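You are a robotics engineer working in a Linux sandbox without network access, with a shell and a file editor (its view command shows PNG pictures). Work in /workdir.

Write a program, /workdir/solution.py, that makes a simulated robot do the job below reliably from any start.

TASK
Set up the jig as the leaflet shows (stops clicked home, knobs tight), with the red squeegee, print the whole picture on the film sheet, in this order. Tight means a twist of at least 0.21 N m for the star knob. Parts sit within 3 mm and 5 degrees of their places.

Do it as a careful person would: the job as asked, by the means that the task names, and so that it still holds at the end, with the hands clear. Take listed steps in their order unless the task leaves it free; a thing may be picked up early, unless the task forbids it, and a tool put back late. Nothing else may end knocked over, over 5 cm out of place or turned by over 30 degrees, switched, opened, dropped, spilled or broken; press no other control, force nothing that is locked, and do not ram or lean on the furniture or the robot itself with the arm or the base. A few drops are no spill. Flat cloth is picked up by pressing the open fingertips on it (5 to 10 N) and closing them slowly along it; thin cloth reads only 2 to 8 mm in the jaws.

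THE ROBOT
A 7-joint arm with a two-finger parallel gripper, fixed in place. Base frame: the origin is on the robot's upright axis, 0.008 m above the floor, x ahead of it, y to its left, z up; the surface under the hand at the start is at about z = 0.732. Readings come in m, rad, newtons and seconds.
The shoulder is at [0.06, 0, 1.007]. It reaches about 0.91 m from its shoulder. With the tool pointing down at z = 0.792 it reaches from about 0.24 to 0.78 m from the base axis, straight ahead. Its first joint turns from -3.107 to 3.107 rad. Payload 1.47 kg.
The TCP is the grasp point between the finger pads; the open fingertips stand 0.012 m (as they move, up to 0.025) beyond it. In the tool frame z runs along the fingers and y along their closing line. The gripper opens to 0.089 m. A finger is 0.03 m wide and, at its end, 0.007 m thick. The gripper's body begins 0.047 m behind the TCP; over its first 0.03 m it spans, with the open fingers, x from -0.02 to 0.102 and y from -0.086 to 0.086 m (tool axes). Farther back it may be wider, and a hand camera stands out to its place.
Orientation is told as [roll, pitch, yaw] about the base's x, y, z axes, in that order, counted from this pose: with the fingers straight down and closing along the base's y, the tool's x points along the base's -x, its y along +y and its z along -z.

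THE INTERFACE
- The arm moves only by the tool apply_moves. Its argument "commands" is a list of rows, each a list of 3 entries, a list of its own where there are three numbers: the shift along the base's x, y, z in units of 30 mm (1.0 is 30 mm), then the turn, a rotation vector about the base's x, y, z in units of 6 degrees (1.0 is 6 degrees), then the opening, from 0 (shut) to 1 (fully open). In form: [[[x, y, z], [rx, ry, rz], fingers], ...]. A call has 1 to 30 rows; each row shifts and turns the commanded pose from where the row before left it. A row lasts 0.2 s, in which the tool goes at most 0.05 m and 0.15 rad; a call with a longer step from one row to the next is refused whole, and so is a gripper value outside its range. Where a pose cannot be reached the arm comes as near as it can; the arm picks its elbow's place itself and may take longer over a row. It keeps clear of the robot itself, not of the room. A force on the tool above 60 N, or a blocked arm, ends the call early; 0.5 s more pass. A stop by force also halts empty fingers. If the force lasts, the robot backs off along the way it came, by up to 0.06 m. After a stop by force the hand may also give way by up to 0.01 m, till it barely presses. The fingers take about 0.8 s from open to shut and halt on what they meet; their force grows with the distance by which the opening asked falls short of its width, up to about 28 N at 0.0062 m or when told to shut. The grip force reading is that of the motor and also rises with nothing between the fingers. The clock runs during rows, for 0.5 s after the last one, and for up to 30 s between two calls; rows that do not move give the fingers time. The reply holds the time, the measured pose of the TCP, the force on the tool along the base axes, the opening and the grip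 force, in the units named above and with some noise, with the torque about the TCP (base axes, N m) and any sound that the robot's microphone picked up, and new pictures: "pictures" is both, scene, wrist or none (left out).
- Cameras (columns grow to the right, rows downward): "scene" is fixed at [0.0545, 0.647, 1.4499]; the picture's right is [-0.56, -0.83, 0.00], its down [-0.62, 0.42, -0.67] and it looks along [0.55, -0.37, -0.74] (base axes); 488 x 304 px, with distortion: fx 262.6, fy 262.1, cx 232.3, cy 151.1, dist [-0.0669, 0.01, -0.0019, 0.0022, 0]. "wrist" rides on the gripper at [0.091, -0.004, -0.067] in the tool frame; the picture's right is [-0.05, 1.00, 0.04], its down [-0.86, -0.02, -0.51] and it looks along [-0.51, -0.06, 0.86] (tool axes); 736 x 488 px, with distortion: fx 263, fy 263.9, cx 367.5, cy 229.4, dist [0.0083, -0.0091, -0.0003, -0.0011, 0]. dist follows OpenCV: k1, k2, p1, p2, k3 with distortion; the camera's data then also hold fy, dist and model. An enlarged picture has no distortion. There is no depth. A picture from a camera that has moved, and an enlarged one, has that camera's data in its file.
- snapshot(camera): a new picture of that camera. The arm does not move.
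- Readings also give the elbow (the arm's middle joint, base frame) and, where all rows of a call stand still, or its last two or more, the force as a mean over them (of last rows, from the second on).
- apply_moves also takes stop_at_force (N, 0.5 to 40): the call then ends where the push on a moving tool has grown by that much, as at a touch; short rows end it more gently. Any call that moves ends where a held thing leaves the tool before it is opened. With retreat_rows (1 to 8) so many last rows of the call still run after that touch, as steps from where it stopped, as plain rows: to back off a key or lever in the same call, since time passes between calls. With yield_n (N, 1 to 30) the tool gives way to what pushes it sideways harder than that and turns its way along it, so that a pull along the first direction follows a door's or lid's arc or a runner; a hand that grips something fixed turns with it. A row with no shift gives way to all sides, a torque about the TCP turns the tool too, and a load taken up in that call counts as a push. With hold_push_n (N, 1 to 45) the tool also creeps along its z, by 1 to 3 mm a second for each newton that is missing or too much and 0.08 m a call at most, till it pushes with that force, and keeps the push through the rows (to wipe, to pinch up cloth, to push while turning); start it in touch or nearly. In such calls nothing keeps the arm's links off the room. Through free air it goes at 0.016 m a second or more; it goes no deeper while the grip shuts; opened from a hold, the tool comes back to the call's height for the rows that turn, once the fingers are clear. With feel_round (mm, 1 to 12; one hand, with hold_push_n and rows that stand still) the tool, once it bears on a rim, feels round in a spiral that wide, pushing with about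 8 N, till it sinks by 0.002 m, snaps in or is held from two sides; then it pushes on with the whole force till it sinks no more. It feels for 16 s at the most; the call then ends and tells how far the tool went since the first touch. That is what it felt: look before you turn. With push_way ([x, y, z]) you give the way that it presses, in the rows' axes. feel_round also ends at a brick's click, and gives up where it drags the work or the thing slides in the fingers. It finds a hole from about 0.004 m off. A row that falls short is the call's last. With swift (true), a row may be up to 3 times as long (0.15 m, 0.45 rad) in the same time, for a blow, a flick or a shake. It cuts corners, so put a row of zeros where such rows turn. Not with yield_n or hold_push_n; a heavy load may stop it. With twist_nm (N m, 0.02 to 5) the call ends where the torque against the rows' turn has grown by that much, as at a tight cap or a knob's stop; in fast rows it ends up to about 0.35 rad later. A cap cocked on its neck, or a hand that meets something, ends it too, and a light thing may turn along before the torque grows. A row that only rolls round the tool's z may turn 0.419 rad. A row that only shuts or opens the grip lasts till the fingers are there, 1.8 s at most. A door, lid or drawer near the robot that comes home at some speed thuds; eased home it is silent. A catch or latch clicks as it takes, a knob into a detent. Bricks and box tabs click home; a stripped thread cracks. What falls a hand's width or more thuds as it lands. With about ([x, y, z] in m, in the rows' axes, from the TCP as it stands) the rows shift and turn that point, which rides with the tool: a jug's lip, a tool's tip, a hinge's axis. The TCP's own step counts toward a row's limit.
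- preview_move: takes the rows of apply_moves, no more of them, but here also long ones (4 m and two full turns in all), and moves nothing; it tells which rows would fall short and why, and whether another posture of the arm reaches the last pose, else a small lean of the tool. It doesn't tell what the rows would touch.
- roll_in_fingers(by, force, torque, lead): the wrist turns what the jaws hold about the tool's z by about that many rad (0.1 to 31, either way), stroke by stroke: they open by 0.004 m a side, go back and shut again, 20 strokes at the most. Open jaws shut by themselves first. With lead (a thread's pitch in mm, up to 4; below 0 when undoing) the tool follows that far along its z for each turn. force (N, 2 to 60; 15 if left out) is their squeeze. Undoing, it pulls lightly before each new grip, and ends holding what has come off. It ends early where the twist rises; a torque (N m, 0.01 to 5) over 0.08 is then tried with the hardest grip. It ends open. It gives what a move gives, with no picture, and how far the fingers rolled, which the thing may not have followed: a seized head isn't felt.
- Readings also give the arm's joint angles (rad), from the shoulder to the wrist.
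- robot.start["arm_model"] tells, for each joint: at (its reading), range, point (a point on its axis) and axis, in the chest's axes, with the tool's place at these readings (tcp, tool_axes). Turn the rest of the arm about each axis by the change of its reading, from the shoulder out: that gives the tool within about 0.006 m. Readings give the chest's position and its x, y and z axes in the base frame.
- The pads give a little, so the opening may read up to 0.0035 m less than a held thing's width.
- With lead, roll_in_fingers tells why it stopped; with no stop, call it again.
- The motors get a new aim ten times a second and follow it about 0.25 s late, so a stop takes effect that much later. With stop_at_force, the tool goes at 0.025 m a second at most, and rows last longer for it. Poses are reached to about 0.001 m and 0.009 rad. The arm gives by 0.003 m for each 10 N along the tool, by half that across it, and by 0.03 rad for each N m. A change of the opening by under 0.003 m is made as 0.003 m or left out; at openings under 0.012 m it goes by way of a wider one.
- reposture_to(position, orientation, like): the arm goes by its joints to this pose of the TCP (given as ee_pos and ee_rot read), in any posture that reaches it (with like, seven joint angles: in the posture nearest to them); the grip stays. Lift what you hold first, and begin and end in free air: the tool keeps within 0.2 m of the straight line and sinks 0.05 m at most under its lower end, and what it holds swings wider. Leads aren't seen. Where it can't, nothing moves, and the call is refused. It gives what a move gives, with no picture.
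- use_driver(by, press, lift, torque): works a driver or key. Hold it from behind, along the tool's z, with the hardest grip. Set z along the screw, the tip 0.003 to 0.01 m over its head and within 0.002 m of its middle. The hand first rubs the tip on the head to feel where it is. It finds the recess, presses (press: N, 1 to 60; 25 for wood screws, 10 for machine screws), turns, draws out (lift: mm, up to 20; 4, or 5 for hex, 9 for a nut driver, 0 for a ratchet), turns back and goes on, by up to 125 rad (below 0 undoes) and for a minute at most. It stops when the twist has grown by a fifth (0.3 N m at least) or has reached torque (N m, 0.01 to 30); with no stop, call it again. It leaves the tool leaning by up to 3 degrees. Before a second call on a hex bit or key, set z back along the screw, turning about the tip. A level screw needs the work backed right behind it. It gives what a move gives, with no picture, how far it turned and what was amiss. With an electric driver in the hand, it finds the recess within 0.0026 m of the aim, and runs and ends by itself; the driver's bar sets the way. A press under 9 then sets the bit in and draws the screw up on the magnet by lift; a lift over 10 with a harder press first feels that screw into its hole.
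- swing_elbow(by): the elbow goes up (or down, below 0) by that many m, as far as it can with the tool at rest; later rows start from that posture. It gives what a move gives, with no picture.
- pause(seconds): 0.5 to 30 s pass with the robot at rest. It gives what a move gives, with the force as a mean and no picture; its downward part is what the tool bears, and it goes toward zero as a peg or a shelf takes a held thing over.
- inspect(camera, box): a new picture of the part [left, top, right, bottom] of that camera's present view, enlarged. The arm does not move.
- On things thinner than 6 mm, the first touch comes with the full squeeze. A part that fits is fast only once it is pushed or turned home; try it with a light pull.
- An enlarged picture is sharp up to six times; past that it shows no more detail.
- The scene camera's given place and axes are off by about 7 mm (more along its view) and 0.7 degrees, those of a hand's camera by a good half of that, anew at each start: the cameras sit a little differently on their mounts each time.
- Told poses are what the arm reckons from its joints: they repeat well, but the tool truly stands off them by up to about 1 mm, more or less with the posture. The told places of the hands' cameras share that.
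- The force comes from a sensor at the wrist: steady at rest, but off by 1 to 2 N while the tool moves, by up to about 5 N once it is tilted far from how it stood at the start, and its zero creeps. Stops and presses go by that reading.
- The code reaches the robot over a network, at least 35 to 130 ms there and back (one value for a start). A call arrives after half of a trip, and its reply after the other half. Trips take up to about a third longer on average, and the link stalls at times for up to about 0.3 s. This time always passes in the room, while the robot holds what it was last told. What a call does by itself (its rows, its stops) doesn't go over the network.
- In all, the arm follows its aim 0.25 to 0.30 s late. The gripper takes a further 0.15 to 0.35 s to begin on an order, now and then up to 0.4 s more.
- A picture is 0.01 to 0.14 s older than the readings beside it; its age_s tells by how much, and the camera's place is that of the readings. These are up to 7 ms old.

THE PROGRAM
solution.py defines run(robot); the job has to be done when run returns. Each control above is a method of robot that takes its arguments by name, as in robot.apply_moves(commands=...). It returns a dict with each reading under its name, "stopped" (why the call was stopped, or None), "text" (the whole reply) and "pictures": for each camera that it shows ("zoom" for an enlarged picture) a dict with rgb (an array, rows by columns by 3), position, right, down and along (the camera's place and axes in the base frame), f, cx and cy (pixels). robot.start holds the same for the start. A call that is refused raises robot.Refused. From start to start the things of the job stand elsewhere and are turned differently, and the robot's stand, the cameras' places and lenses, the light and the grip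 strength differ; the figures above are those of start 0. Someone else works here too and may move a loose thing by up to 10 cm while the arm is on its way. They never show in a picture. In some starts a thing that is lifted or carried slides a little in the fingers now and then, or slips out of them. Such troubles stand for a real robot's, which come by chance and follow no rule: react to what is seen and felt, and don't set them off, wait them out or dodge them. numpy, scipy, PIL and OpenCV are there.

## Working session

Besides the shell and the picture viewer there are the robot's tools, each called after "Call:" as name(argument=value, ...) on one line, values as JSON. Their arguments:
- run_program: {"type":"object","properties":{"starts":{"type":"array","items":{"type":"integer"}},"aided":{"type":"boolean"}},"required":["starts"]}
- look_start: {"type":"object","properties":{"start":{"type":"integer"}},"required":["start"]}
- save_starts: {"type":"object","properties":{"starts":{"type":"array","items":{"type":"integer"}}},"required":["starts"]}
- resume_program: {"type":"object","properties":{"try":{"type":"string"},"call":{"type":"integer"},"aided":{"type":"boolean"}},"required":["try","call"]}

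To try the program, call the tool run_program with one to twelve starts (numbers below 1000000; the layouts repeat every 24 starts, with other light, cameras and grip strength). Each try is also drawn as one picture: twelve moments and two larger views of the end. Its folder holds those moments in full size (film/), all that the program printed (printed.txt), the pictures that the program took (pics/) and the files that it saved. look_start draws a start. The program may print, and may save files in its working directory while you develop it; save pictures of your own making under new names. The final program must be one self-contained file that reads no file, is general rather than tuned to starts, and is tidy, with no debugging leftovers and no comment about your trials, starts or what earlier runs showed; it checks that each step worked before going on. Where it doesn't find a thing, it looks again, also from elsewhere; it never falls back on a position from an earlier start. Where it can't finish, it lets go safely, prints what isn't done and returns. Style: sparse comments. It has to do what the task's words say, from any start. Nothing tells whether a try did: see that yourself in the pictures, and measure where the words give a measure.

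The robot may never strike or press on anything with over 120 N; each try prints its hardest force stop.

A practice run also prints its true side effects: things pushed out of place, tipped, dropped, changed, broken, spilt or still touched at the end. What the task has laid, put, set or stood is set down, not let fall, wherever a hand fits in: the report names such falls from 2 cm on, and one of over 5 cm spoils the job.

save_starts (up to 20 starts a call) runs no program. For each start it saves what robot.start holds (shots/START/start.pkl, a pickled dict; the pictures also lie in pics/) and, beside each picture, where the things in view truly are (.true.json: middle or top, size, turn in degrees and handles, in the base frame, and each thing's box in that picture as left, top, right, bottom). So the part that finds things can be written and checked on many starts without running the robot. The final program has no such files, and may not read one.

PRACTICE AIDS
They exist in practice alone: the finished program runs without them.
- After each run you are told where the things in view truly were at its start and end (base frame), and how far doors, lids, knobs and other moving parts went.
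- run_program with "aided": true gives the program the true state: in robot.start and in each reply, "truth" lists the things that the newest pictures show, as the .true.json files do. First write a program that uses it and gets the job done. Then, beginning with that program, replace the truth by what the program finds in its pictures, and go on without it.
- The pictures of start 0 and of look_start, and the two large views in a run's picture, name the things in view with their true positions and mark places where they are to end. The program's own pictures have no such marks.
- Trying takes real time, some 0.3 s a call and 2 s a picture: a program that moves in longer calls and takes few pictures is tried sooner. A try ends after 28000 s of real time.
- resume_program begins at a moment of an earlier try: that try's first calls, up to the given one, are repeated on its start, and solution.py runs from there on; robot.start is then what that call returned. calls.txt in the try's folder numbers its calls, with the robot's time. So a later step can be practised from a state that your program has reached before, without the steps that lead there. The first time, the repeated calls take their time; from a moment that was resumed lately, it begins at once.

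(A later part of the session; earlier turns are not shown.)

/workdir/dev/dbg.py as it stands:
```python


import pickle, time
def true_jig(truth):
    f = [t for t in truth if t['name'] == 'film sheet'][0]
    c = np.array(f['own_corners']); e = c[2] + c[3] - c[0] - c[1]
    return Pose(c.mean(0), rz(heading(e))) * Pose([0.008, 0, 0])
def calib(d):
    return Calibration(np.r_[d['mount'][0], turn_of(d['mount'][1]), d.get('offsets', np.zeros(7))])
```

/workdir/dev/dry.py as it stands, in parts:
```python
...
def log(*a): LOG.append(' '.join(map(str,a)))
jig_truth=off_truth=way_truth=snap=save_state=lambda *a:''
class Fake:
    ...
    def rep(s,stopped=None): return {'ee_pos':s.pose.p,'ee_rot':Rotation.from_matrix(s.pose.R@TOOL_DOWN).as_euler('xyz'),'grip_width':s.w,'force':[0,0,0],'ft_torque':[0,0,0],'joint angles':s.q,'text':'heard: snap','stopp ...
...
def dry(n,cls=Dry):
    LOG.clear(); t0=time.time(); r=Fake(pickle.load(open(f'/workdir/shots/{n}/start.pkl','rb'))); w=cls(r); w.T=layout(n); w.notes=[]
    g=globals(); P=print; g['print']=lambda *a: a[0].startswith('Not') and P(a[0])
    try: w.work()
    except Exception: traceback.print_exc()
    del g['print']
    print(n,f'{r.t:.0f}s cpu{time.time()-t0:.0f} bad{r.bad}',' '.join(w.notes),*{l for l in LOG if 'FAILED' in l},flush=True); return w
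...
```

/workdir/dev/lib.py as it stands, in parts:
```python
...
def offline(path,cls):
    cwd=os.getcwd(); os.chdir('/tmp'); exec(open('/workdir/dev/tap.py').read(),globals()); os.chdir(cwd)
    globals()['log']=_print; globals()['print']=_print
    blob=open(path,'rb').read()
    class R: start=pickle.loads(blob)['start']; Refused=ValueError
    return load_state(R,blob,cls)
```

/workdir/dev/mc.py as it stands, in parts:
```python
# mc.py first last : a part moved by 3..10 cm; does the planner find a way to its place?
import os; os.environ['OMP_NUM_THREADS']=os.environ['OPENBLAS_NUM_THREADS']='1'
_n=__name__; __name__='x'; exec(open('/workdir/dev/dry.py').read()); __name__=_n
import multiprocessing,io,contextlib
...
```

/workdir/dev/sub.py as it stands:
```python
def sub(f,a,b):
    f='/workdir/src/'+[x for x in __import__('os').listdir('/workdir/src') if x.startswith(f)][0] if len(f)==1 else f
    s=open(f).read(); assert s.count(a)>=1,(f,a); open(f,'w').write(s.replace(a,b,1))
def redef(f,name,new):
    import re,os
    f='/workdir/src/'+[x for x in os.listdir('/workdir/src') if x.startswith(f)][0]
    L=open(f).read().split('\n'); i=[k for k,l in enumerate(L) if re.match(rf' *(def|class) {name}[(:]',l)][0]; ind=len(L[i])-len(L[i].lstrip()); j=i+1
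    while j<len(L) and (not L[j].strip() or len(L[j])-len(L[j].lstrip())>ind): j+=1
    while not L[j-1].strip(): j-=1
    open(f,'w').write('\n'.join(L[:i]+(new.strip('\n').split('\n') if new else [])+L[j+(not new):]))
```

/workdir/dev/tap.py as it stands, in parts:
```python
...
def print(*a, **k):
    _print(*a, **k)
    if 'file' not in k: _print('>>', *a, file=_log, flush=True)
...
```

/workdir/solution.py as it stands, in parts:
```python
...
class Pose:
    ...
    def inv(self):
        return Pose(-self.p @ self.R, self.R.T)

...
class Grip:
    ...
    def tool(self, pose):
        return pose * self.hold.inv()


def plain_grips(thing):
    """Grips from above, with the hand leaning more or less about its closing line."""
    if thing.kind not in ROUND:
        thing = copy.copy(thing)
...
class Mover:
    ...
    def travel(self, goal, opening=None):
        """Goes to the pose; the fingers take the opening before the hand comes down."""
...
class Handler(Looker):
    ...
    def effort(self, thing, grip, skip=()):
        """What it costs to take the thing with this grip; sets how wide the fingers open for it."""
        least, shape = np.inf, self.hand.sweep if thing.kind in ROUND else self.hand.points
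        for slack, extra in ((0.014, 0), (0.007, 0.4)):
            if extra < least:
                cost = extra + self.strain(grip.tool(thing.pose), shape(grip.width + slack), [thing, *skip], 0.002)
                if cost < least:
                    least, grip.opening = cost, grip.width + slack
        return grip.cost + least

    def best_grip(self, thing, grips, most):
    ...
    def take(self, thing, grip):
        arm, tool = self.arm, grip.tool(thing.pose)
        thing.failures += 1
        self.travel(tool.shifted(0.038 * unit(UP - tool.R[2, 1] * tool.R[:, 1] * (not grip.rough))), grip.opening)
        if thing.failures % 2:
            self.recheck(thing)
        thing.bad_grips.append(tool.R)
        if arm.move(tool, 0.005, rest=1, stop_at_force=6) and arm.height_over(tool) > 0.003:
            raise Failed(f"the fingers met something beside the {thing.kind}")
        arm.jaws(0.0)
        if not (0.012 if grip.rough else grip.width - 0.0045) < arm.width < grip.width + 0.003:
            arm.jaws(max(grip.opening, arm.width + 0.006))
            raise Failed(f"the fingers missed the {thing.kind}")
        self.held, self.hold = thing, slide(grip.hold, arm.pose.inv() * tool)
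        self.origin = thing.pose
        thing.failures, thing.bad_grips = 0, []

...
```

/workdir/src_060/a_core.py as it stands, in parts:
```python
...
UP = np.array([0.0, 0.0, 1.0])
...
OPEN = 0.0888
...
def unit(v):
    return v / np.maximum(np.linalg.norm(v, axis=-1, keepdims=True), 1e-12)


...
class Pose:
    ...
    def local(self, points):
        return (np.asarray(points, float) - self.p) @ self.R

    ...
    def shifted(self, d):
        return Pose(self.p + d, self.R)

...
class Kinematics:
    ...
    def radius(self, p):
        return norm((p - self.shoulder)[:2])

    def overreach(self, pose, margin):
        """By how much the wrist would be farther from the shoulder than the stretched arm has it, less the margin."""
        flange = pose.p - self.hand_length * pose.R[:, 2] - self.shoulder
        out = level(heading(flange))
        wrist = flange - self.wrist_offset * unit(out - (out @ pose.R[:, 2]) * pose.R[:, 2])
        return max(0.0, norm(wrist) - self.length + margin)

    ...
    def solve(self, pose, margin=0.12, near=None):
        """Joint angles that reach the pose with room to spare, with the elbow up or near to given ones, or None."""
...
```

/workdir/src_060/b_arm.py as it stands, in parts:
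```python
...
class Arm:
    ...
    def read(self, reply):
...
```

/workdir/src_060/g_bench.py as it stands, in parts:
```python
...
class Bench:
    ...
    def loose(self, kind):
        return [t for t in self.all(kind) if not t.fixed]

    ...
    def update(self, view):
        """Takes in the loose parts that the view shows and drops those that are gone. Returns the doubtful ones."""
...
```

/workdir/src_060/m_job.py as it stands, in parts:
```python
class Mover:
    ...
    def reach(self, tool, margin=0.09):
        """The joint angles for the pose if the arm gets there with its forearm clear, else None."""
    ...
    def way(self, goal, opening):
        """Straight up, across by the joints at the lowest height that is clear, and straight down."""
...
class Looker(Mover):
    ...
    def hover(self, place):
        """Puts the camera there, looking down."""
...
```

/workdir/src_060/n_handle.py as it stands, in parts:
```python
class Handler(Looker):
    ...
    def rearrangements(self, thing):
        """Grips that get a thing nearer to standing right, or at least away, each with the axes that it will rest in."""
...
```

```bash
cd /workdir && sed -n 228,275p runs/060_start272/log.txt | cut -c1-150 | grep -v "PIC" | head -36; grep -n "def offline" -A14 dev/lib.py | cut -c1-220
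```

```text
175 369s let_go/jaws  command=1 p [   7.  -252.2  106.5] r [0.0, 0.452, -2.807] F [1.2 0.9 0.8] T [-0.1   0.21 -0.05] w88.8 g0.0 q [ 0.3  0.2 -0.   2.
176 370s let_go/rise/through  command=3 p [   7.  -252.2  106.5] r [0.0, 0.452, -2.807] F [1.2 0.9 0.8] T [-0.11  0.21 -0.05] w88.8 g0.1 q [ 0.3  0.2 
177 373s fit_stop/mount/sits/fit_at/hover/travel/glide reposture_to  p [-49.2 107.8 136.9] r [0.002, 0.449, -2.086] F [1.2 1.  0.5] T [-0.15  0.19 -0.
178 374s fit_stop/mount/sits/fit_at/hover/travel/climb  command=2 p [-50.  107.8 137.3] r [0.002, 0.45, -2.086] F [1.2 0.9 0.5] T [-0.13  0.19 -0.01] 
180 376s fit_stop/mount/sits/fit_at/hover/travel/glide reposture_to  p [-109.   106.3  137.1] r [0.002, 0.45, -2.056] F [1.4 1.  0.3] T [-0.15  0.21 -
181 377s fit_stop/mount/sits/fit_at/hover/travel/climb  command=2 p [-109.   106.3  137.2] r [0.002, 0.449, -2.058] F [1.4 0.9 0.4] T [-0.13  0.21 -0.
sits stop 0.0 0.0167440789970457 TRUE-off jig [ 146.6 -199.8    0.1] tilt 0
183 380s fit_stop/mount/put_round/find/look_down/hover/travel/glide reposture_to  p [  81.7 -292.7  107.4] r [0.003, 0.448, -2.812] F [1.1 0.8 0.6] T 
184 382s fit_stop/mount/put_round/find/look_down/hover/travel/climb  command=2 p [  81.9 -292.9  106.4] r [0.003, 0.448, -2.812] F [1.1 0.9 0.4] T [-0
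fit stop 0.86 z 0.0 [ 0.1 -0.3  0. ] TRUE-off jig [-0.9 -1.8 -0.4] tilt 90
187 416s fit_stop/mount/put_round/make_room/take/travel/climb  command=2 p [  81.7 -293.6  110.8] r [0.003, 0.451, -2.812] F [1.2 0.8 0.9] T [-0.08  0
188 417s fit_stop/mount/put_round/make_room/take/travel/glide reposture_to  p [  94.3 -267.4  110.8] r [-0.136, 0.538, -2.939] F [1.4 1.2 0.9] T [-0.1
189 419s fit_stop/mount/put_round/make_room/take/travel/jaws  command=1 p [  94.1 -267.5  110.7] r [-0.136, 0.536, -2.941] F [1.4 1.1 0.8] T [-0.13  0
190 420s fit_stop/mount/put_round/make_room/take/travel/climb  command=3 p [  94.1 -267.9   50.4] r [-0.136, 0.536, -2.941] F [1.4 1.2 0.8] T [-0.14  
191 423s fit_stop/mount/put_round/make_room/take/through  command=9 stop_at=6 p [  94.6 -267.5   13. ] r [-0.136, 0.536, -2.941] F [1.1 1.5 2.5] T [-0
192 424s fit_stop/mount/put_round/make_room/take/jaws  command=1 p [  94.3 -267.7   12.7] r [-0.136, 0.536, -2.941] F [1.4 1.1 1. ] T [-0.12  0.25 -0.
193 426s fit_stop/mount/put_round/make_room/set_down/carry/travel/climb  command=6 p [  93.9 -268.4  117.9] r [-0.136, 0.536, -2.941] F [1.5 1.2 0.6] 
194 429s fit_stop/mount/put_round/make_room/set_down/carry/travel/glide reposture_to  p [ -81.2 -302.5  118. ] r [-0.14, 0.536, -2.421] F [1.4 1.7 0.4
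195 430s fit_stop/mount/put_round/make_room/set_down/carry/travel/climb  command=5 p [ -80.6 -302.8   42.1] r [-0.141, 0.532, -2.423] F [1.4 1.2 0.5] 
196 433s fit_stop/mount/put_round/make_room/set_down/press/through  command=13 stop_at=4 p [ -80.5 -302.8   12.7] r [-0.142, 0.532, -2.421] F [1.4 1.3
197 434s fit_stop/mount/put_round/make_room/set_down/release/jaws  command=1 p [ -80.3 -302.7   12.9] r [-0.142, 0.532, -2.421] F [1.8 1.5 1.3] T [-0.
198 436s fit_stop/mount/put_round/make_room/set_down/release/rise/through  command=6 p [ -80.8 -302.5   57. ] r [-0.142, 0.53, -2.421] F [1.4 1.2 0.4]
199 439s fit_stop/mount/put_round/find/look_down/hover/travel/glide reposture_to  p [-113.8 -271.4  106.7] r [0.003, 0.452, -2.965] F [1.1 0.6 0.9] T 
200 441s fit_stop/mount/put_round/find/look_down/hover/travel/jaws  command=1 p [-113.6 -271.5  106.7] r [0.003, 0.452, -2.964] F [1.1 0.5 0.8] T [-0.
201 442s fit_stop/mount/put_round/find/look_down/hover/travel/climb  command=2 p [-113.6 -271.5  106.7] r [0.003, 0.452, -2.964] F [1.1 0.6 1. ] T [-0
fit stop 0.95 z 0.0 [-0.1 -0.3  0. ] TRUE-off jig [ 0.  -1.  -0.4] tilt 88
204 450s fit_stop/mount/put_round/take/travel/glide reposture_to  p [ -83.8 -295.3   78.3] r [-0.007, 0.998, -2.458] F [2.2 2.3 1.3] T [-0.19  0.32 -0
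205 451s fit_stop/mount/put_round/take/travel/jaws  command=1 p [ -83.8 -294.9   78.1] r [0.0, 1.0, -2.451] F [2.1 2.  1.5] T [-0.17  0.33 -0.26] w29.
206 452s fit_stop/mount/put_round/take/travel/climb  command=2 p [ -84.5 -295.6   47.9] r [0.0, 1.0, -2.451] F [2.1 2.4 1.4] T [-0.19  0.34 -0.29] w29
fit stop 0.9 1.0 [-0.1  0.1  0. ] 0.0 TRUE-off jig [ 0.  -1.1 -0.4] tilt 88
208 455s fit_stop/mount/put_round/take/through  command=9 stop_at=6 p [ -84.5 -295.2    9.4] r [0.0, 1.0, -2.451] F [2.1 2.3 1.3] T [-0.19  0.32 -0.27
209 456s fit_stop/mount/put_round/take/jaws  command=1 p [ -84.5 -295.2    9.5] r [0.0, 1.0, -2.451] F [2.1 2.3 1.4] T [-0.19  0.32 -0.27] w16.1 g27.8
210 459s fit_stop/mount/put_round/carry/travel/climb  command=4 p [ -84.3 -294.9   84.3] r [0.0, 1.0, -2.451] F [2.1 2.1 1.3] T [-0.17  0.34 -0.25] w1
211 462s fit_stop/mount/put_round/carry/travel/glide/glide reposture_to  p [32.1 42.8 89.8] r [-0.516, 0.548, -1.677] F [-0.1  0.5  0.1] T [-0.08 -0.0
212 465s fit_stop/mount/put_round/carry/travel/glide/glide reposture_to  p [  9.7 139.2  85. ] r [0.002, -0.569, -1.299] F [-0.9 -0.8  0.5] T [ 0.15 -
213 467s fit_stop/mount/put_round/carry/travel/climb  command=2 p [ 10.4 139.5  60.5] r [0.0, -0.569, -1.299] F [-0.8 -0.5  0.4] T [ 0.11 -0.14  0.06]
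33:def offline(path,cls):
34-    cwd=os.getcwd(); os.chdir('/tmp'); exec(open('/workdir/dev/tap.py').read(),globals()); os.chdir(cwd)
35-    globals()['log']=_print; globals()['print']=_print
36-    blob=open(path,'rb').read()
37-    class R: start=pickle.loads(blob)['start']; Refused=ValueError
38-    return load_state(R,blob,cls)
```

```bash
cd /workdir && cat > /tmp/t.py <<'E'
import os; os.environ['OMP_NUM_THREADS']='1'
_n=__name__; __name__='x'; exec(open('/workdir/dev/dry.py').read())
w=offline('/workdir/runs/060_start272/s3.state',Dry)
globals().update(log=lambda *a: None,**{k:lambda *a:'' for k in('jig_truth','off_truth','way_truth','snap','save_state')})
r=w.robot=w.arm.robot=Fake(w.robot.start); w.arm.read(r.rep()); w.arm.aim=w.arm.pose; w.arm.opening=OPEN; w.notes=[]
t=w.bench.loose('stop')[0]; print(w.jig.local(t.pose.p), w.kin.radius(t.pose.p))
w.hover(t.pose.p+.21*UP)
for f in range(3):
    t.failures=f
    for g,axes in w.rearrangements(t):
        tool=g.tool(t.pose); goal=tool.shifted(.038*unit(UP-tool.R[2,1]*tool.R[:,1]*(not g.rough)))
        print(f,g.rough,round(g.cost,2),'over',w.kin.overreach(tool,.03),w.kin.overreach(goal,.03),w.reach(tool),w.kin.solve(goal,0.0))
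        try: print(w.way(goal,g.opening))
        except Failed as e: print(e)
E
timeout 500 python3 /tmp/t.py 2>&1 | tail -20
```

```text
STATE s0 after call 153
[ 0.1048 -0.2708 -0.01  ] 0.6464669500636768
0 True 0.37 over 0.0 0.0 [ 0.4375  0.6169  0.      2.0046  0.5398 -0.029   2.8703] None
no clear way
1 True 0.36 over 0.0 0.0 [ 0.319   0.6242  0.      2.0556 -0.2934 -0.1443  0.4776] [ 0.4356  0.5296  0.      2.056   0.4953 -0.051  -0.2115]
(0.8783989276128326, array([0.3791, 0.3873, 0.    , 2.0806, 0.1067, 0.0729, 0.1303]))
2 True 0.37 over 0.0 0.0 [ 0.3395  0.635   0.      2.0875 -0.1413 -0.2355  0.357 ] [ 0.3096  0.5376  0.      2.0978 -0.3389 -0.1537  0.5309]
(0.8783992840588952, array([ 0.3988,  0.3913,  0.    ,  2.1098,  0.2446, -0.0129,  0.0221]))
```

```bash
cd /workdir && python3 - <<'E'
exec(open('dev/sub.py').read())
sub('i','''        return pose * self.hold.inv()
''','''        return pose * self.hold.inv()

    def above(self, pose):
        tool = self.tool(pose)
        return tool.shifted(0.038 * unit(UP - tool.R[2, 1] * tool.R[:, 1] * (not self.rough)))
''')
sub('n','''        return grip.cost + least
''','''        reached = least < np.inf and self.kin.solve(grip.above(thing.pose), 0.0) is not None
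        return grip.cost + least if reached else np.inf
''')
sub('n','''self.travel(tool.shifted(0.038 * unit(UP - tool.R[2, 1] * tool.R[:, 1] * (not grip.rough))), grip.opening)''','''self.travel(grip.above(thing.pose), grip.opening)''')
E
timeout 500 python3 /tmp/t.py 2>&1 | cut -c1-100 | tail -7; python3 dev/final.py; cp solution.py clean_061.py; cp -r src src_061; timeout 400 python3 dev/mc.py 300 330 | cut -c1-100 | awk '{print $1}' | sort | uniq -c
```

```text
[ 0.1048 -0.2708 -0.01  ] 0.6464669500636768
0 True 0.36 over 0.0 0.0 [0.45   0.6232 0.     1.9643 0.788  0.0132 2.5879] [0.413  0.5246 0.     2.
(0.8782158141436818, array([0.3803, 0.3919, 0.    , 2.0282, 0.2508, 0.1839, 2.9743]))
1 True 0.36 over 0.0 0.0 [ 0.319   0.6242  0.      2.0556 -0.2934 -0.1443  0.4776] [ 0.4356  0.5296 
(0.8783989276128326, array([0.3791, 0.3873, 0.    , 2.0806, 0.1067, 0.0729, 0.1303]))
2 True 0.37 over 0.0 0.0 [ 0.3395  0.635   0.      2.0875 -0.1413 -0.2355  0.357 ] [ 0.3096  0.5376 
(0.8783992840588952, array([ 0.3988,  0.3913,  0.    ,  2.1098,  0.2446, -0.0129,  0.0221]))
undefined set()
unused []
lines 2188 longest 132
     30 ok
```

Call:
run_program(starts=[3000,3001,3002,3003,3004,3005,3006,3007,3008,3009,3010,3011])

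```text
start 3000: the program ran to its end; ended at 1613 s after 648 calls; force stops 0; side effects: none; picture: runs/061_start3000/film.png
truly, at the start (base frame, m): teal printing screen middle [0.483, 0.517, 0.745], turned 56.0 degrees; brass spacer middle [0.624, -0.059, 0.746], turned 92.0 degrees; brass spacer middle [0.466, -0.109, 0.746], turned -10.0 degrees; brass spacer middle [0.508, -0.131, 0.746], turned 160.0 degrees; brass spacer middle [0.651, -0.326, 0.746], turned 72.0 degrees; clamp bar middle [0.465, -0.247, 0.737], turned -82.0 degrees; clamp bar middle [0.487, -0.327, 0.737], turned -73.0 degrees; register stop middle [0.601, -0.192, 0.74], turned -80.0 degrees; register stop middle [0.58, -0.078, 0.74], turned 170.0 degrees; register stop middle [0.698, 0.045, 0.74], turned 89.0 degrees; star knob middle [0.418, -0.199, 0.745], turned 90.0 degrees; star knob middle [0.415, -0.074, 0.745], turned -97.0 degrees; star knob middle [0.392, -0.115, 0.745], turned 98.0 degrees; star knob middle [0.649, -0.411, 0.745], turned -14.0 degrees; red squeegee middle [0.667, -0.146, 0.789], turned -86.0 degrees; film sheet middle [0.492, 0.142, 0.75], its own corners [[0.375, 0.218, 0.75], [0.389, 0.048, 0.75], [0.608, 0.065, 0.75], [0.595, 0.235, 0.75]], 100% lying open
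truly, at the end (base frame, m): teal printing screen middle [0.5, 0.143, 0.765], turned -86.0 degrees; clamp bar middle [0.49, 0.268, 0.782], turned -86.0 degrees; clamp bar middle [0.51, 0.016, 0.782], turned -85.0 degrees; register stop middle [0.648, 0.214, 0.761], turned -55.0 degrees; register stop middle [0.657, 0.094, 0.761], turned 93.0 degrees; star knob middle [0.594, 0.022, 0.799], turned 125.0 degrees; star knob middle [0.574, 0.275, 0.799], turned -150.0 degrees; star knob middle [0.405, 0.262, 0.799], turned 153.0 degrees; star knob middle [0.425, 0.009, 0.799], turned -27.0 degrees; red squeegee middle [0.668, -0.145, 0.789], turned -85.0 degrees; film sheet middle [0.492, 0.142, 0.75], its own corners [[0.375, 0.218, 0.75], [0.389, 0.048, 0.75], [0.608, 0.065, 0.75], [0.595, 0.235, 0.75]], 100% lying open; leaflet middle [0.862, 0.07, 0.859], turned -79.0 degrees
The jig is set up and the picture is printed.

start 3001: the program ran to its end; ended at 1640 s after 696 calls; force stops 0; side effects: none; picture: runs/061_start3001/film.png
truly, at the start (base frame, m): teal printing screen middle [0.556, 0.544, 0.762], turned -3.0 degrees; brass spacer middle [0.552, -0.195, 0.763], turned -121.0 degrees; brass spacer middle [0.482, -0.368, 0.763], turned -81.0 degrees; brass spacer middle [0.685, -0.064, 0.763], turned 177.0 degrees; brass spacer middle [0.52, -0.097, 0.763], turned 80.0 degrees; clamp bar middle [0.782, -0.122, 0.754], turned -176.0 degrees; clamp bar middle [0.681, -0.347, 0.754], turned 75.0 degrees; register stop middle [0.447, -0.116, 0.758], turned -34.0 degrees; register stop middle [0.63, -0.118, 0.758], turned 166.0 degrees; register stop middle [0.589, -0.128, 0.758], turned 38.0 degrees; star knob middle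 [0.626, -0.406, 0.763], turned 105.0 degrees; star knob middle [0.454, -0.181, 0.763], turned -128.0 degrees; star knob middle [0.614, -0.192, 0.763], turned 169.0 degrees; star knob middle [0.679, -0.154, 0.763], turned -23.0 degrees; red squeegee middle [0.734, -0.168, 0.807], turned -88.0 degrees; film sheet middle [0.569, 0.126, 0.768], its own corners [[0.456, 0.206, 0.768], [0.463, 0.036, 0.768], [0.683, 0.045, 0.768], [0.676, 0.215, 0.768]], 100% lying open
truly, at the end (base frame, m): teal printing screen middle [0.578, 0.126, 0.782], turned -88.0 degrees; clamp bar middle [0.571, 0.252, 0.799], turned 92.0 degrees; clamp bar middle [0.583, -0.001, 0.799], turned 92.0 degrees; register stop middle [0.728, 0.192, 0.778], turned 125.0 degrees; register stop middle [0.733, 0.072, 0.778], turned 110.0 degrees; star knob middle [0.497, -0.004, 0.817], turned 122.0 degrees; star knob middle [0.657, 0.256, 0.817], turned -118.0 degrees; star knob middle [0.667, 0.002, 0.817], turned -118.0 degrees; star knob middle [0.487, 0.25, 0.817], turned 31.0 degrees; red squeegee middle [0.735, -0.168, 0.807], turned -88.0 degrees; film sheet middle [0.569, 0.126, 0.768], its own corners [[0.456, 0.206, 0.768], [0.463, 0.036, 0.768], [0.683, 0.045, 0.768], [0.676, 0.215, 0.768]], 100% lying open; leaflet middle [0.947, 0.172, 0.879], turned -78.0 degrees
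The jig is set up and the picture is printed.

start 3002: the program ran to its end; ended at 1572 s after 660 calls; force stops 0; side effects: none; picture: runs/061_start3002/film.png
truly, at the start (base frame, m): teal printing screen middle [0.537, 0.339, 0.751], turned 39.0 degrees; brass spacer middle [0.492, -0.337, 0.752], turned -46.0 degrees; brass spacer middle [0.381, -0.273, 0.752], turned 173.0 degrees; brass spacer middle [0.656, -0.199, 0.752], turned -76.0 degrees; brass spacer middle [0.727, -0.367, 0.752], turned -156.0 degrees; clamp bar middle [0.383, -0.445, 0.743], turned -102.0 degrees; clamp bar middle [0.33, -0.59, 0.743], turned -149.0 degrees; register stop middle [0.452, -0.288, 0.746], turned 80.0 degrees; register stop middle [0.63, -0.278, 0.746], turned -53.0 degrees; register stop middle [0.343, -0.356, 0.746], turned -103.0 degrees; star knob middle [0.314, -0.302, 0.751], turned 97.0 degrees; star knob middle [0.506, -0.283, 0.751], turned 164.0 degrees; star knob middle [0.293, -0.237, 0.751], turned -121.0 degrees; star knob middle [0.683, -0.422, 0.751], turned -139.0 degrees; red squeegee middle [0.562, -0.377, 0.795], turned -95.0 degrees; film sheet middle [0.436, -0.065, 0.757], its own corners [[0.333, 0.029, 0.756], [0.319, -0.14, 0.757], [0.538, -0.159, 0.756], [0.553, 0.01, 0.757]], 100% lying open
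truly, at the end (base frame, m): teal printing screen middle [0.443, -0.065, 0.771], turned -95.0 degrees; clamp bar middle [0.456, 0.061, 0.788], turned -95.0 degrees; clamp bar middle [0.433, -0.193, 0.788], turned -95.0 degrees; register stop middle [0.602, -0.019, 0.767], turned -63.0 degrees; register stop middle [0.591, -0.138, 0.767], turned -33.0 degrees; star knob middle [0.517, -0.199, 0.805], turned 82.0 degrees; star knob middle [0.37, 0.068, 0.805], turned 86.0 degrees; star knob middle [0.539, 0.054, 0.805], turned -95.0 degrees; star knob middle [0.348, -0.185, 0.805], turned -137.0 degrees; red squeegee middle [0.563, -0.377, 0.795], turned -95.0 degrees; film sheet middle [0.436, -0.065, 0.757], its own corners [[0.333, 0.029, 0.756], [0.319, -0.14, 0.757], [0.538, -0.159, 0.756], [0.553, 0.01, 0.757]], 100% lying open; leaflet middle [0.835, -0.124, 0.871], turned -106.0 degrees
The jig is set up and the picture is printed.

start 3003: the program ran to its end; ended at 1796 s after 762 calls; force stops 0; side effects: none; picture: runs/061_start3003/film.png
truly, at the start (base frame, m): teal printing screen middle [0.118, 0.649, 0.749], turned 120.0 degrees; brass spacer middle [0.534, 0.103, 0.75], turned -16.0 degrees; brass spacer middle [0.409, 0.151, 0.75], turned 72.0 degrees; brass spacer middle [0.434, 0.076, 0.75], turned -125.0 degrees; brass spacer middle [0.567, 0.258, 0.75], turned -38.0 degrees; clamp bar middle [0.592, 0.046, 0.741], turned -50.0 degrees; clamp bar middle [0.726, 0.01, 0.741], turned 128.0 degrees; register stop middle [0.58, 0.289, 0.744], turned -95.0 degrees; register stop middle [0.72, 0.317, 0.744], turned 57.0 degrees; register stop middle [0.557, 0.422, 0.744], turned 68.0 degrees; star knob middle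 [0.52, 0.321, 0.749], turned -103.0 degrees; star knob middle [0.739, 0.189, 0.749], turned 104.0 degrees; star knob middle [0.406, 0.203, 0.749], turned 123.0 degrees; star knob middle [0.476, 0.175, 0.749], turned 2.0 degrees; red squeegee middle [0.645, 0.285, 0.793], turned -45.0 degrees; film sheet middle [0.324, 0.387, 0.754], its own corners [[0.186, 0.368, 0.754], [0.308, 0.248, 0.754], [0.462, 0.405, 0.754], [0.341, 0.525, 0.754]], 100% lying open
truly, at the end (base frame, m): teal printing screen middle [0.33, 0.392, 0.769], turned -45.0 degrees; clamp bar middle [0.239, 0.48, 0.785], turned -45.0 degrees; clamp bar middle [0.42, 0.304, 0.785], turned 136.0 degrees; register stop middle [0.395, 0.544, 0.765], turned 159.0 degrees; register stop middle [0.48, 0.46, 0.765], turned 163.0 degrees; star knob middle [0.18, 0.421, 0.803], turned -169.0 degrees; star knob middle [0.361, 0.243, 0.803], turned 45.0 degrees; star knob middle [0.299, 0.542, 0.803], turned 75.0 degrees; star knob middle [0.48, 0.364, 0.803], turned 42.0 degrees; red squeegee middle [0.645, 0.286, 0.793], turned -45.0 degrees; film sheet middle [0.324, 0.387, 0.754], its own corners [[0.186, 0.368, 0.754], [0.308, 0.248, 0.754], [0.462, 0.405, 0.754], [0.341, 0.525, 0.754]], 100% lying open; leaflet middle [0.617, 0.643, 0.859], turned -49.0 degrees
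The jig is set up and the picture is printed.

start 3004: the program ran to its end; ended at 1816 s after 738 calls; force stops 0; side effects: none; picture: runs/061_start3004/film.png
truly, at the start (base frame, m): teal printing screen middle [0.072, 0.71, 0.746], turned -69.0 degrees; brass spacer middle [0.403, 0.147, 0.747], turned 42.0 degrees; brass spacer middle [0.592, 0.461, 0.747], turned -28.0 degrees; brass spacer middle [0.717, 0.233, 0.747], turned 23.0 degrees; brass spacer middle [0.702, 0.382, 0.747], turned -81.0 degrees; clamp bar middle [0.548, 0.184, 0.738], turned -63.0 degrees; clamp bar middle [0.728, 0.146, 0.738], turned -52.0 degrees; register stop middle [0.536, 0.257, 0.741], turned -28.0 degrees; register stop middle [0.605, 0.096, 0.741], turned 102.0 degrees; register stop middle [0.427, 0.308, 0.741], turned 66.0 degrees; star knob middle [0.672, 0.423, 0.746], turned -54.0 degrees; star knob middle [0.652, 0.16, 0.746], turned 128.0 degrees; star knob middle [0.524, 0.38, 0.746], turned -56.0 degrees; star knob middle [0.501, 0.318, 0.746], turned -162.0 degrees; red squeegee middle [0.639, 0.358, 0.79], turned -40.0 degrees; film sheet middle [0.311, 0.435, 0.752], its own corners [[0.175, 0.406, 0.751], [0.305, 0.296, 0.752], [0.447, 0.464, 0.751], [0.317, 0.574, 0.752]], 100% lying open
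truly, at the end (base frame, m): teal printing screen middle [0.317, 0.441, 0.766], turned -40.0 degrees; clamp bar middle [0.22, 0.524, 0.783], turned -41.0 degrees; clamp bar middle [0.414, 0.36, 0.783], turned -41.0 degrees; register stop middle [0.37, 0.597, 0.762], turned -62.0 degrees; register stop middle [0.461, 0.52, 0.762], turned 109.0 degrees; star knob middle [0.468, 0.424, 0.8], turned 109.0 degrees; star knob middle [0.358, 0.294, 0.8], turned 167.0 degrees; star knob middle [0.164, 0.458, 0.8], turned -69.0 degrees; star knob middle [0.274, 0.588, 0.8], turned -160.0 degrees; red squeegee middle [0.639, 0.359, 0.79], turned -40.0 degrees; film sheet middle [0.311, 0.435, 0.752], its own corners [[0.175, 0.406, 0.751], [0.305, 0.296, 0.752], [0.447, 0.464, 0.751], [0.317, 0.574, 0.752]], 100% lying open; leaflet middle [0.595, 0.711, 0.87], turned -47.0 degrees
The jig is set up and the picture is printed.

start 3005: the program ran to its end; ended at 1847 s after 723 calls; force stops 0; side effects: none; picture: runs/061_start3005/film.png
truly, at the start (base frame, m): teal printing screen middle [0.013, 0.747, 0.744], turned -132.0 degrees; brass spacer middle [0.467, 0.151, 0.745], turned -30.0 degrees; brass spacer middle [0.608, 0.007, 0.745], turned -100.0 degrees; brass spacer middle [0.546, 0.431, 0.745], turned 141.0 degrees; brass spacer middle [0.401, 0.213, 0.745], turned -116.0 degrees; clamp bar middle [0.565, 0.182, 0.736], turned -45.0 degrees; clamp bar middle [0.659, 0.163, 0.736], turned -51.0 degrees; register stop middle [0.44, 0.299, 0.74], turned 124.0 degrees; register stop middle [0.355, 0.209, 0.74], turned 160.0 degrees; register stop middle [0.662, 0.397, 0.74], turned 58.0 degrees; star knob middle [0.355, 0.168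, 0.745], turned -136.0 degrees; star knob middle [0.469, 0.264, 0.745], turned -88.0 degrees; star knob middle [0.407, 0.273, 0.745], turned 37.0 degrees; star knob middle [0.523, 0.316, 0.745], turned -132.0 degrees; red squeegee middle [0.63, 0.351, 0.789], turned -39.0 degrees; film sheet middle [0.301, 0.423, 0.75], its own corners [[0.166, 0.392, 0.75], [0.297, 0.284, 0.75], [0.437, 0.454, 0.75], [0.305, 0.562, 0.75]], 100% lying open
truly, at the end (base frame, m): teal printing screen middle [0.306, 0.43, 0.764], turned -39.0 degrees; clamp bar middle [0.208, 0.511, 0.781], turned -40.0 degrees; clamp bar middle [0.404, 0.349, 0.781], turned -40.0 degrees; register stop middle [0.45, 0.51, 0.76], turned 141.0 degrees; register stop middle [0.357, 0.586, 0.76], turned 145.0 degrees; star knob middle [0.458, 0.414, 0.799], turned -129.0 degrees; star knob middle [0.351, 0.283, 0.799], turned -130.0 degrees; star knob middle [0.262, 0.575, 0.799], turned 103.0 degrees; star knob middle [0.154, 0.444, 0.799], turned -160.0 degrees; red squeegee middle [0.63, 0.351, 0.789], turned -40.0 degrees; film sheet middle [0.301, 0.423, 0.75], its own corners [[0.166, 0.392, 0.75], [0.297, 0.284, 0.75], [0.437, 0.454, 0.75], [0.305, 0.562, 0.75]], 100% lying open; leaflet middle [0.562, 0.654, 0.862], turned -41.0 degrees
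The jig is set up and the picture is printed.

start 3006: the program ran to its end; ended at 1713 s after 715 calls; force stops 0; side effects: none; picture: runs/061_start3006/film.png
truly, at the start (base frame, m): teal printing screen middle [0.474, 0.391, 0.751], turned 92.0 degrees; brass spacer middle [0.6, -0.122, 0.752], turned -104.0 degrees; brass spacer middle [0.229, 0.086, 0.752], turned 111.0 degrees; brass spacer middle [0.629, -0.373, 0.752], turned -102.0 degrees; brass spacer middle [0.383, -0.2, 0.752], turned -53.0 degrees; clamp bar middle [0.321, -0.361, 0.743], turned 88.0 degrees; clamp bar middle [0.415, -0.542, 0.743], turned -84.0 degrees; register stop middle [0.411, -0.293, 0.747], turned -44.0 degrees; register stop middle [0.612, -0.083, 0.747], turned 12.0 degrees; register stop middle [0.447, -0.292, 0.747], turned -67.0 degrees; star knob middle [0.627, 0.003, 0.752], turned -125.0 degrees; star knob middle [0.317, -0.214, 0.752], turned 21.0 degrees; star knob middle [0.365, -0.152, 0.752], turned -156.0 degrees; star knob middle [0.467, -0.163, 0.752], turned 166.0 degrees; red squeegee middle [0.53, -0.271, 0.796], turned -93.0 degrees; film sheet middle [0.392, 0.037, 0.757], its own corners [[0.287, 0.127, 0.757], [0.278, -0.043, 0.757], [0.498, -0.054, 0.757], [0.506, 0.116, 0.757]], 100% lying open
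truly, at the end (base frame, m): teal printing screen middle [0.4, 0.036, 0.771], turned -93.0 degrees; clamp bar middle [0.407, 0.163, 0.788], turned 87.0 degrees; clamp bar middle [0.394, -0.09, 0.788], turned -93.0 degrees; register stop middle [0.55, -0.031, 0.768], turned 0.0 degrees; register stop middle [0.557, 0.089, 0.768], turned 21.0 degrees; star knob middle [0.322, 0.167, 0.806], turned -99.0 degrees; star knob middle [0.309, -0.086, 0.806], turned 17.0 degrees; star knob middle [0.491, 0.159, 0.806], turned -63.0 degrees; star knob middle [0.479, -0.095, 0.806], turned 58.0 degrees; red squeegee middle [0.53, -0.271, 0.796], turned -93.0 degrees; film sheet middle [0.392, 0.037, 0.757], its own corners [[0.287, 0.127, 0.757], [0.278, -0.043, 0.757], [0.498, -0.054, 0.757], [0.506, 0.116, 0.757]], 100% lying open; leaflet middle [0.783, -0.041, 0.873], turned -101.0 degrees
The jig is set up and the picture is printed.

start 3007: the program ran to its end; ended at 1584 s after 675 calls; force stops 0; side effects: none; picture: runs/061_start3007/film.png
truly, at the start (base frame, m): teal printing screen middle [0.198, 0.696, 0.745], turned 118.0 degrees; brass spacer middle [0.646, 0.14, 0.746], turned -58.0 degrees; brass spacer middle [0.685, 0.385, 0.746], turned 111.0 degrees; brass spacer middle [0.532, 0.076, 0.746], turned 137.0 degrees; brass spacer middle [0.537, 0.275, 0.746], turned -93.0 degrees; clamp bar middle [0.663, 0.049, 0.737], turned -35.0 degrees; clamp bar middle [0.79, 0.061, 0.737], turned -45.0 degrees; register stop middle [0.444, 0.092, 0.74], turned -156.0 degrees; register stop middle [0.582, 0.09, 0.74], turned -81.0 degrees; register stop middle [0.207, 0.311, 0.74], turned 143.0 degrees; star knob middle [0.574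, 0.308, 0.745], turned 96.0 degrees; star knob middle [0.56, 0.172, 0.745], turned 79.0 degrees; star knob middle [0.814, 0.27, 0.745], turned 111.0 degrees; star knob middle [0.464, 0.186, 0.745], turned 106.0 degrees; red squeegee middle [0.692, 0.273, 0.789], turned -44.0 degrees; film sheet middle [0.37, 0.372, 0.75], its own corners [[0.233, 0.352, 0.75], [0.355, 0.234, 0.75], [0.508, 0.392, 0.75], [0.386, 0.51, 0.75]], 100% lying open
truly, at the end (base frame, m): teal printing screen middle [0.376, 0.378, 0.765], turned -44.0 degrees; clamp bar middle [0.466, 0.289, 0.781], turned -44.0 degrees; clamp bar middle [0.285, 0.467, 0.781], turned -44.0 degrees; register stop middle [0.44, 0.53, 0.761], turned 138.0 degrees; register stop middle [0.526, 0.446, 0.761], turned -101.0 degrees; star knob middle [0.226, 0.405, 0.799], turned 12.0 degrees; star knob middle [0.526, 0.35, 0.799], turned 75.0 degrees; star knob middle [0.408, 0.228, 0.799], turned -105.0 degrees; star knob middle [0.344, 0.527, 0.799], turned 165.0 degrees; red squeegee middle [0.692, 0.274, 0.789], turned -44.0 degrees; film sheet middle [0.37, 0.372, 0.75], its own corners [[0.233, 0.352, 0.75], [0.355, 0.234, 0.75], [0.508, 0.392, 0.75], [0.386, 0.51, 0.75]], 100% lying open
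The jig is set up and the picture is printed.

start 3008: the program ran to its end; ended at 1646 s after 676 calls; force stops 0; side effects: none; picture: runs/061_start3008/film.png
truly, at the start (base frame, m): teal printing screen middle [0.157, 0.604, 0.762], turned -10.0 degrees; brass spacer middle [0.503, 0.119, 0.763], turned 90.0 degrees; brass spacer middle [0.492, 0.174, 0.763], turned 7.0 degrees; brass spacer middle [0.588, 0.163, 0.763], turned -83.0 degrees; brass spacer middle [0.623, 0.226, 0.763], turned -149.0 degrees; clamp bar middle [0.647, 0.063, 0.754], turned -51.0 degrees; clamp bar middle [0.725, 0.008, 0.754], turned -68.0 degrees; register stop middle [0.663, 0.233, 0.757], turned -154.0 degrees; register stop middle [0.803, -0.035, 0.757], turned 97.0 degrees; register stop middle [0.53, 0.203, 0.757], turned -69.0 degrees; star knob middle [0.604, 0.422, 0.762], turned -73.0 degrees; star knob middle [0.594, 0.471, 0.762], turned -173.0 degrees; star knob middle [0.732, 0.312, 0.762], turned 147.0 degrees; star knob middle [0.404, 0.105, 0.762], turned 53.0 degrees; red squeegee middle [0.712, 0.241, 0.806], turned -45.0 degrees; film sheet middle [0.391, 0.343, 0.767], its own corners [[0.253, 0.324, 0.767], [0.374, 0.205, 0.767], [0.529, 0.362, 0.767], [0.407, 0.481, 0.767]], 100% lying open
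truly, at the end (base frame, m): teal printing screen middle [0.396, 0.349, 0.782], turned -44.0 degrees; clamp bar middle [0.306, 0.439, 0.798], turned -44.0 degrees; clamp bar middle [0.488, 0.26, 0.798], turned -44.0 degrees; register stop middle [0.461, 0.5, 0.778], turned 110.0 degrees; register stop middle [0.547, 0.416, 0.778], turned -74.0 degrees; star knob middle [0.547, 0.32, 0.816], turned -75.0 degrees; star knob middle [0.246, 0.377, 0.816], turned -166.0 degrees; star knob middle [0.427, 0.199, 0.816], turned -47.0 degrees; star knob middle [0.366, 0.498, 0.816], turned 16.0 degrees; red squeegee middle [0.712, 0.242, 0.806], turned -44.0 degrees; film sheet middle [0.391, 0.343, 0.767], its own corners [[0.253, 0.324, 0.767], [0.374, 0.205, 0.767], [0.529, 0.362, 0.767], [0.407, 0.481, 0.767]], 100% lying open
The jig is set up and the picture is printed.

start 3009: the program ran to its end; ended at 1646 s after 649 calls; force stops 0; side effects: none; picture: runs/061_start3009/film.png
truly, at the start (base frame, m): teal printing screen middle [0.476, 0.335, 0.762], turned -165.0 degrees; brass spacer middle [0.253, -0.28, 0.763], turned 32.0 degrees; brass spacer middle [0.376, -0.326, 0.763], turned -34.0 degrees; brass spacer middle [0.462, -0.33, 0.763], turned 93.0 degrees; brass spacer middle [0.632, -0.171, 0.763], turned -160.0 degrees; clamp bar middle [0.349, -0.457, 0.754], turned -97.0 degrees; clamp bar middle [0.353, -0.534, 0.754], turned -98.0 degrees; register stop middle [0.473, -0.266, 0.758], turned -127.0 degrees; register stop middle [0.26, -0.585, 0.758], turned 16.0 degrees; register stop middle [0.461, -0.372, 0.758], turned -158.0 degrees; star knob middle [0.632, -0.467, 0.763], turned -152.0 degrees; star knob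 middle [0.308, -0.388, 0.763], turned -27.0 degrees; star knob middle [0.401, -0.593, 0.763], turned 65.0 degrees; star knob middle [0.623, -0.415, 0.763], turned 107.0 degrees; red squeegee middle [0.528, -0.392, 0.807], turned -95.0 degrees; film sheet middle [0.399, -0.081, 0.768], its own corners [[0.297, 0.013, 0.768], [0.283, -0.156, 0.768], [0.502, -0.174, 0.768], [0.516, -0.005, 0.768]], 100% lying open
truly, at the end (base frame, m): teal printing screen middle [0.408, -0.081, 0.782], turned -95.0 degrees; clamp bar middle [0.419, 0.045, 0.799], turned -95.0 degrees; clamp bar middle [0.398, -0.208, 0.799], turned -95.0 degrees; register stop middle [0.555, -0.154, 0.779], turned 22.0 degrees; register stop middle [0.565, -0.034, 0.779], turned -3.0 degrees; star knob middle [0.482, -0.215, 0.817], turned -155.0 degrees; star knob middle [0.502, 0.038, 0.817], turned -5.0 degrees; star knob middle [0.312, -0.201, 0.817], turned 84.0 degrees; star knob middle [0.333, 0.052, 0.817], turned 119.0 degrees; red squeegee middle [0.528, -0.392, 0.807], turned -95.0 degrees; film sheet middle [0.399, -0.081, 0.768], its own corners [[0.297, 0.013, 0.768], [0.283, -0.156, 0.768], [0.502, -0.174, 0.768], [0.516, -0.005, 0.768]], 100% lying open; leaflet middle [0.801, -0.17, 0.88], turned -101.0 degrees
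The jig is set up and the picture is printed.

start 3010: the program ran to its end; ended at 1574 s after 658 calls; force stops 0; side effects: none; picture: runs/061_start3010/film.png
truly, at the start (base frame, m): teal printing screen middle [0.176, 0.786, 0.752], turned -94.0 degrees; brass spacer middle [0.56, -0.04, 0.753], turned 33.0 degrees; brass spacer middle [0.402, 0.156, 0.753], turned 39.0 degrees; brass spacer middle [0.763, 0.23, 0.753], turned -173.0 degrees; brass spacer middle [0.683, 0.308, 0.753], turned 11.0 degrees; clamp bar middle [0.518, 0.102, 0.744], turned -62.0 degrees; clamp bar middle [0.668, -0.018, 0.744], turned 162.0 degrees; register stop middle [0.752, 0.283, 0.748], turned 99.0 degrees; register stop middle [0.509, 0.271, 0.748], turned -32.0 degrees; register stop middle [0.645, 0.19, 0.748], turned -31.0 degrees; star knob middle [0.484, -0.011, 0.753], turned -75.0 degrees; star knob middle [0.47, 0.168, 0.753], turned 25.0 degrees; star knob middle [0.455, 0.241, 0.753], turned 2.0 degrees; star knob middle [0.572, 0.448, 0.753], turned 173.0 degrees; red squeegee middle [0.636, 0.273, 0.797], turned -51.0 degrees; film sheet middle [0.33, 0.412, 0.758], its own corners [[0.191, 0.41, 0.758], [0.297, 0.277, 0.758], [0.469, 0.415, 0.758], [0.363, 0.547, 0.758]], 100% lying open
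truly, at the end (base frame, m): teal printing screen middle [0.336, 0.418, 0.772], turned -51.0 degrees; clamp bar middle [0.257, 0.517, 0.789], turned -52.0 degrees; clamp bar middle [0.414, 0.318, 0.789], turned 129.0 degrees; register stop middle [0.493, 0.466, 0.769], turned 149.0 degrees; register stop middle [0.418, 0.56, 0.769], turned -45.0 degrees; star knob middle [0.349, 0.265, 0.807], turned -23.0 degrees; star knob middle [0.482, 0.371, 0.807], turned 33.0 degrees; star knob middle [0.323, 0.57, 0.807], turned -2.0 degrees; star knob middle [0.19, 0.464, 0.807], turned 8.0 degrees; red squeegee middle [0.637, 0.273, 0.797], turned -52.0 degrees; film sheet middle [0.33, 0.412, 0.758], its own corners [[0.191, 0.41, 0.758], [0.297, 0.277, 0.758], [0.469, 0.415, 0.758], [0.363, 0.547, 0.758]], 100% lying open; leaflet middle [0.654, 0.601, 0.878], turned -58.0 degrees
The jig is set up and the picture is printed.

start 3011: the program ran to its end; ended at 1629 s after 642 calls; force stops 0; side effects: none; picture: runs/061_start3011/film.png
truly, at the start (base frame, m): teal printing screen middle [0.11, 0.667, 0.749], turned -19.0 degrees; brass spacer middle [0.534, 0.305, 0.75], turned 65.0 degrees; brass spacer middle [0.468, 0.176, 0.75], turned -88.0 degrees; brass spacer middle [0.453, 0.228, 0.75], turned 90.0 degrees; brass spacer middle [0.427, 0.044, 0.75], turned -89.0 degrees; clamp bar middle [0.57, 0.074, 0.741], turned -32.0 degrees; clamp bar middle [0.622, 0.02, 0.741], turned -40.0 degrees; register stop middle [0.677, -0.009, 0.745], turned 95.0 degrees; register stop middle [0.495, 0.455, 0.745], turned -59.0 degrees; register stop middle [0.34, 0.131, 0.745], turned -114.0 degrees; star knob middle [0.492, 0.107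, 0.75], turned 4.0 degrees; star knob middle [0.395, 0.11, 0.75], turned 22.0 degrees; star knob middle [0.626, 0.37, 0.75], turned -4.0 degrees; star knob middle [0.492, 0.508, 0.75], turned 145.0 degrees; red squeegee middle [0.625, 0.281, 0.794], turned -44.0 degrees; film sheet middle [0.303, 0.379, 0.755], its own corners [[0.165, 0.358, 0.755], [0.288, 0.24, 0.755], [0.44, 0.399, 0.755], [0.318, 0.517, 0.755]], 100% lying open
truly, at the end (base frame, m): teal printing screen middle [0.308, 0.385, 0.769], turned -44.0 degrees; clamp bar middle [0.217, 0.473, 0.786], turned -44.0 degrees; clamp bar middle [0.4, 0.297, 0.786], turned -44.0 degrees; register stop middle [0.371, 0.537, 0.765], turned 113.0 degrees; register stop middle [0.458, 0.454, 0.765], turned -7.0 degrees; star knob middle [0.459, 0.358, 0.804], turned 22.0 degrees; star knob middle [0.276, 0.534, 0.804], turned 46.0 degrees; star knob middle [0.341, 0.235, 0.804], turned -13.0 degrees; star knob middle [0.158, 0.411, 0.804], turned 137.0 degrees; red squeegee middle [0.625, 0.281, 0.794], turned -44.0 degrees; film sheet middle [0.303, 0.379, 0.755], its own corners [[0.165, 0.358, 0.755], [0.288, 0.24, 0.755], [0.44, 0.399, 0.755], [0.318, 0.517, 0.755]], 100% lying open
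The jig is set up and the picture is printed.
```

```bash
cd /workdir; ls runs/061_start3003 runs/061_start3003/film; ls runs/061_start3003/pics | tail -4; grep -n "roll_in" runs/061_start3003/calls.txt | tail -3 | cut -c1-300; tail -5 runs/061_start3003/calls.txt | cut -c1-250
```

```text
runs/061_start3003:
calls.txt
film
film.png
pics
printed.txt
solution.py

runs/061_start3003/film:
00_0s.png
01_38s.png
02_97s.png
03_194s.png
04_278s.png
05_411s.png
06_582s.png
07_806s.png
08_1047s.png
09_1305s.png
10_1536s.png
11_1796s.png
812_wrist.json
812_wrist.png
820_wrist.json
820_wrist.png
705:705 1667.6 s roll_in_fingers
709:709 1685.3 s roll_in_fingers
713:713 1710.5 s roll_in_fingers
757 1790.3 s apply_moves
758 1793.1 s reposture_to
759 1794.7 s apply_moves
760 1795.7 s apply_moves
761 1795.7 s snapshot
```

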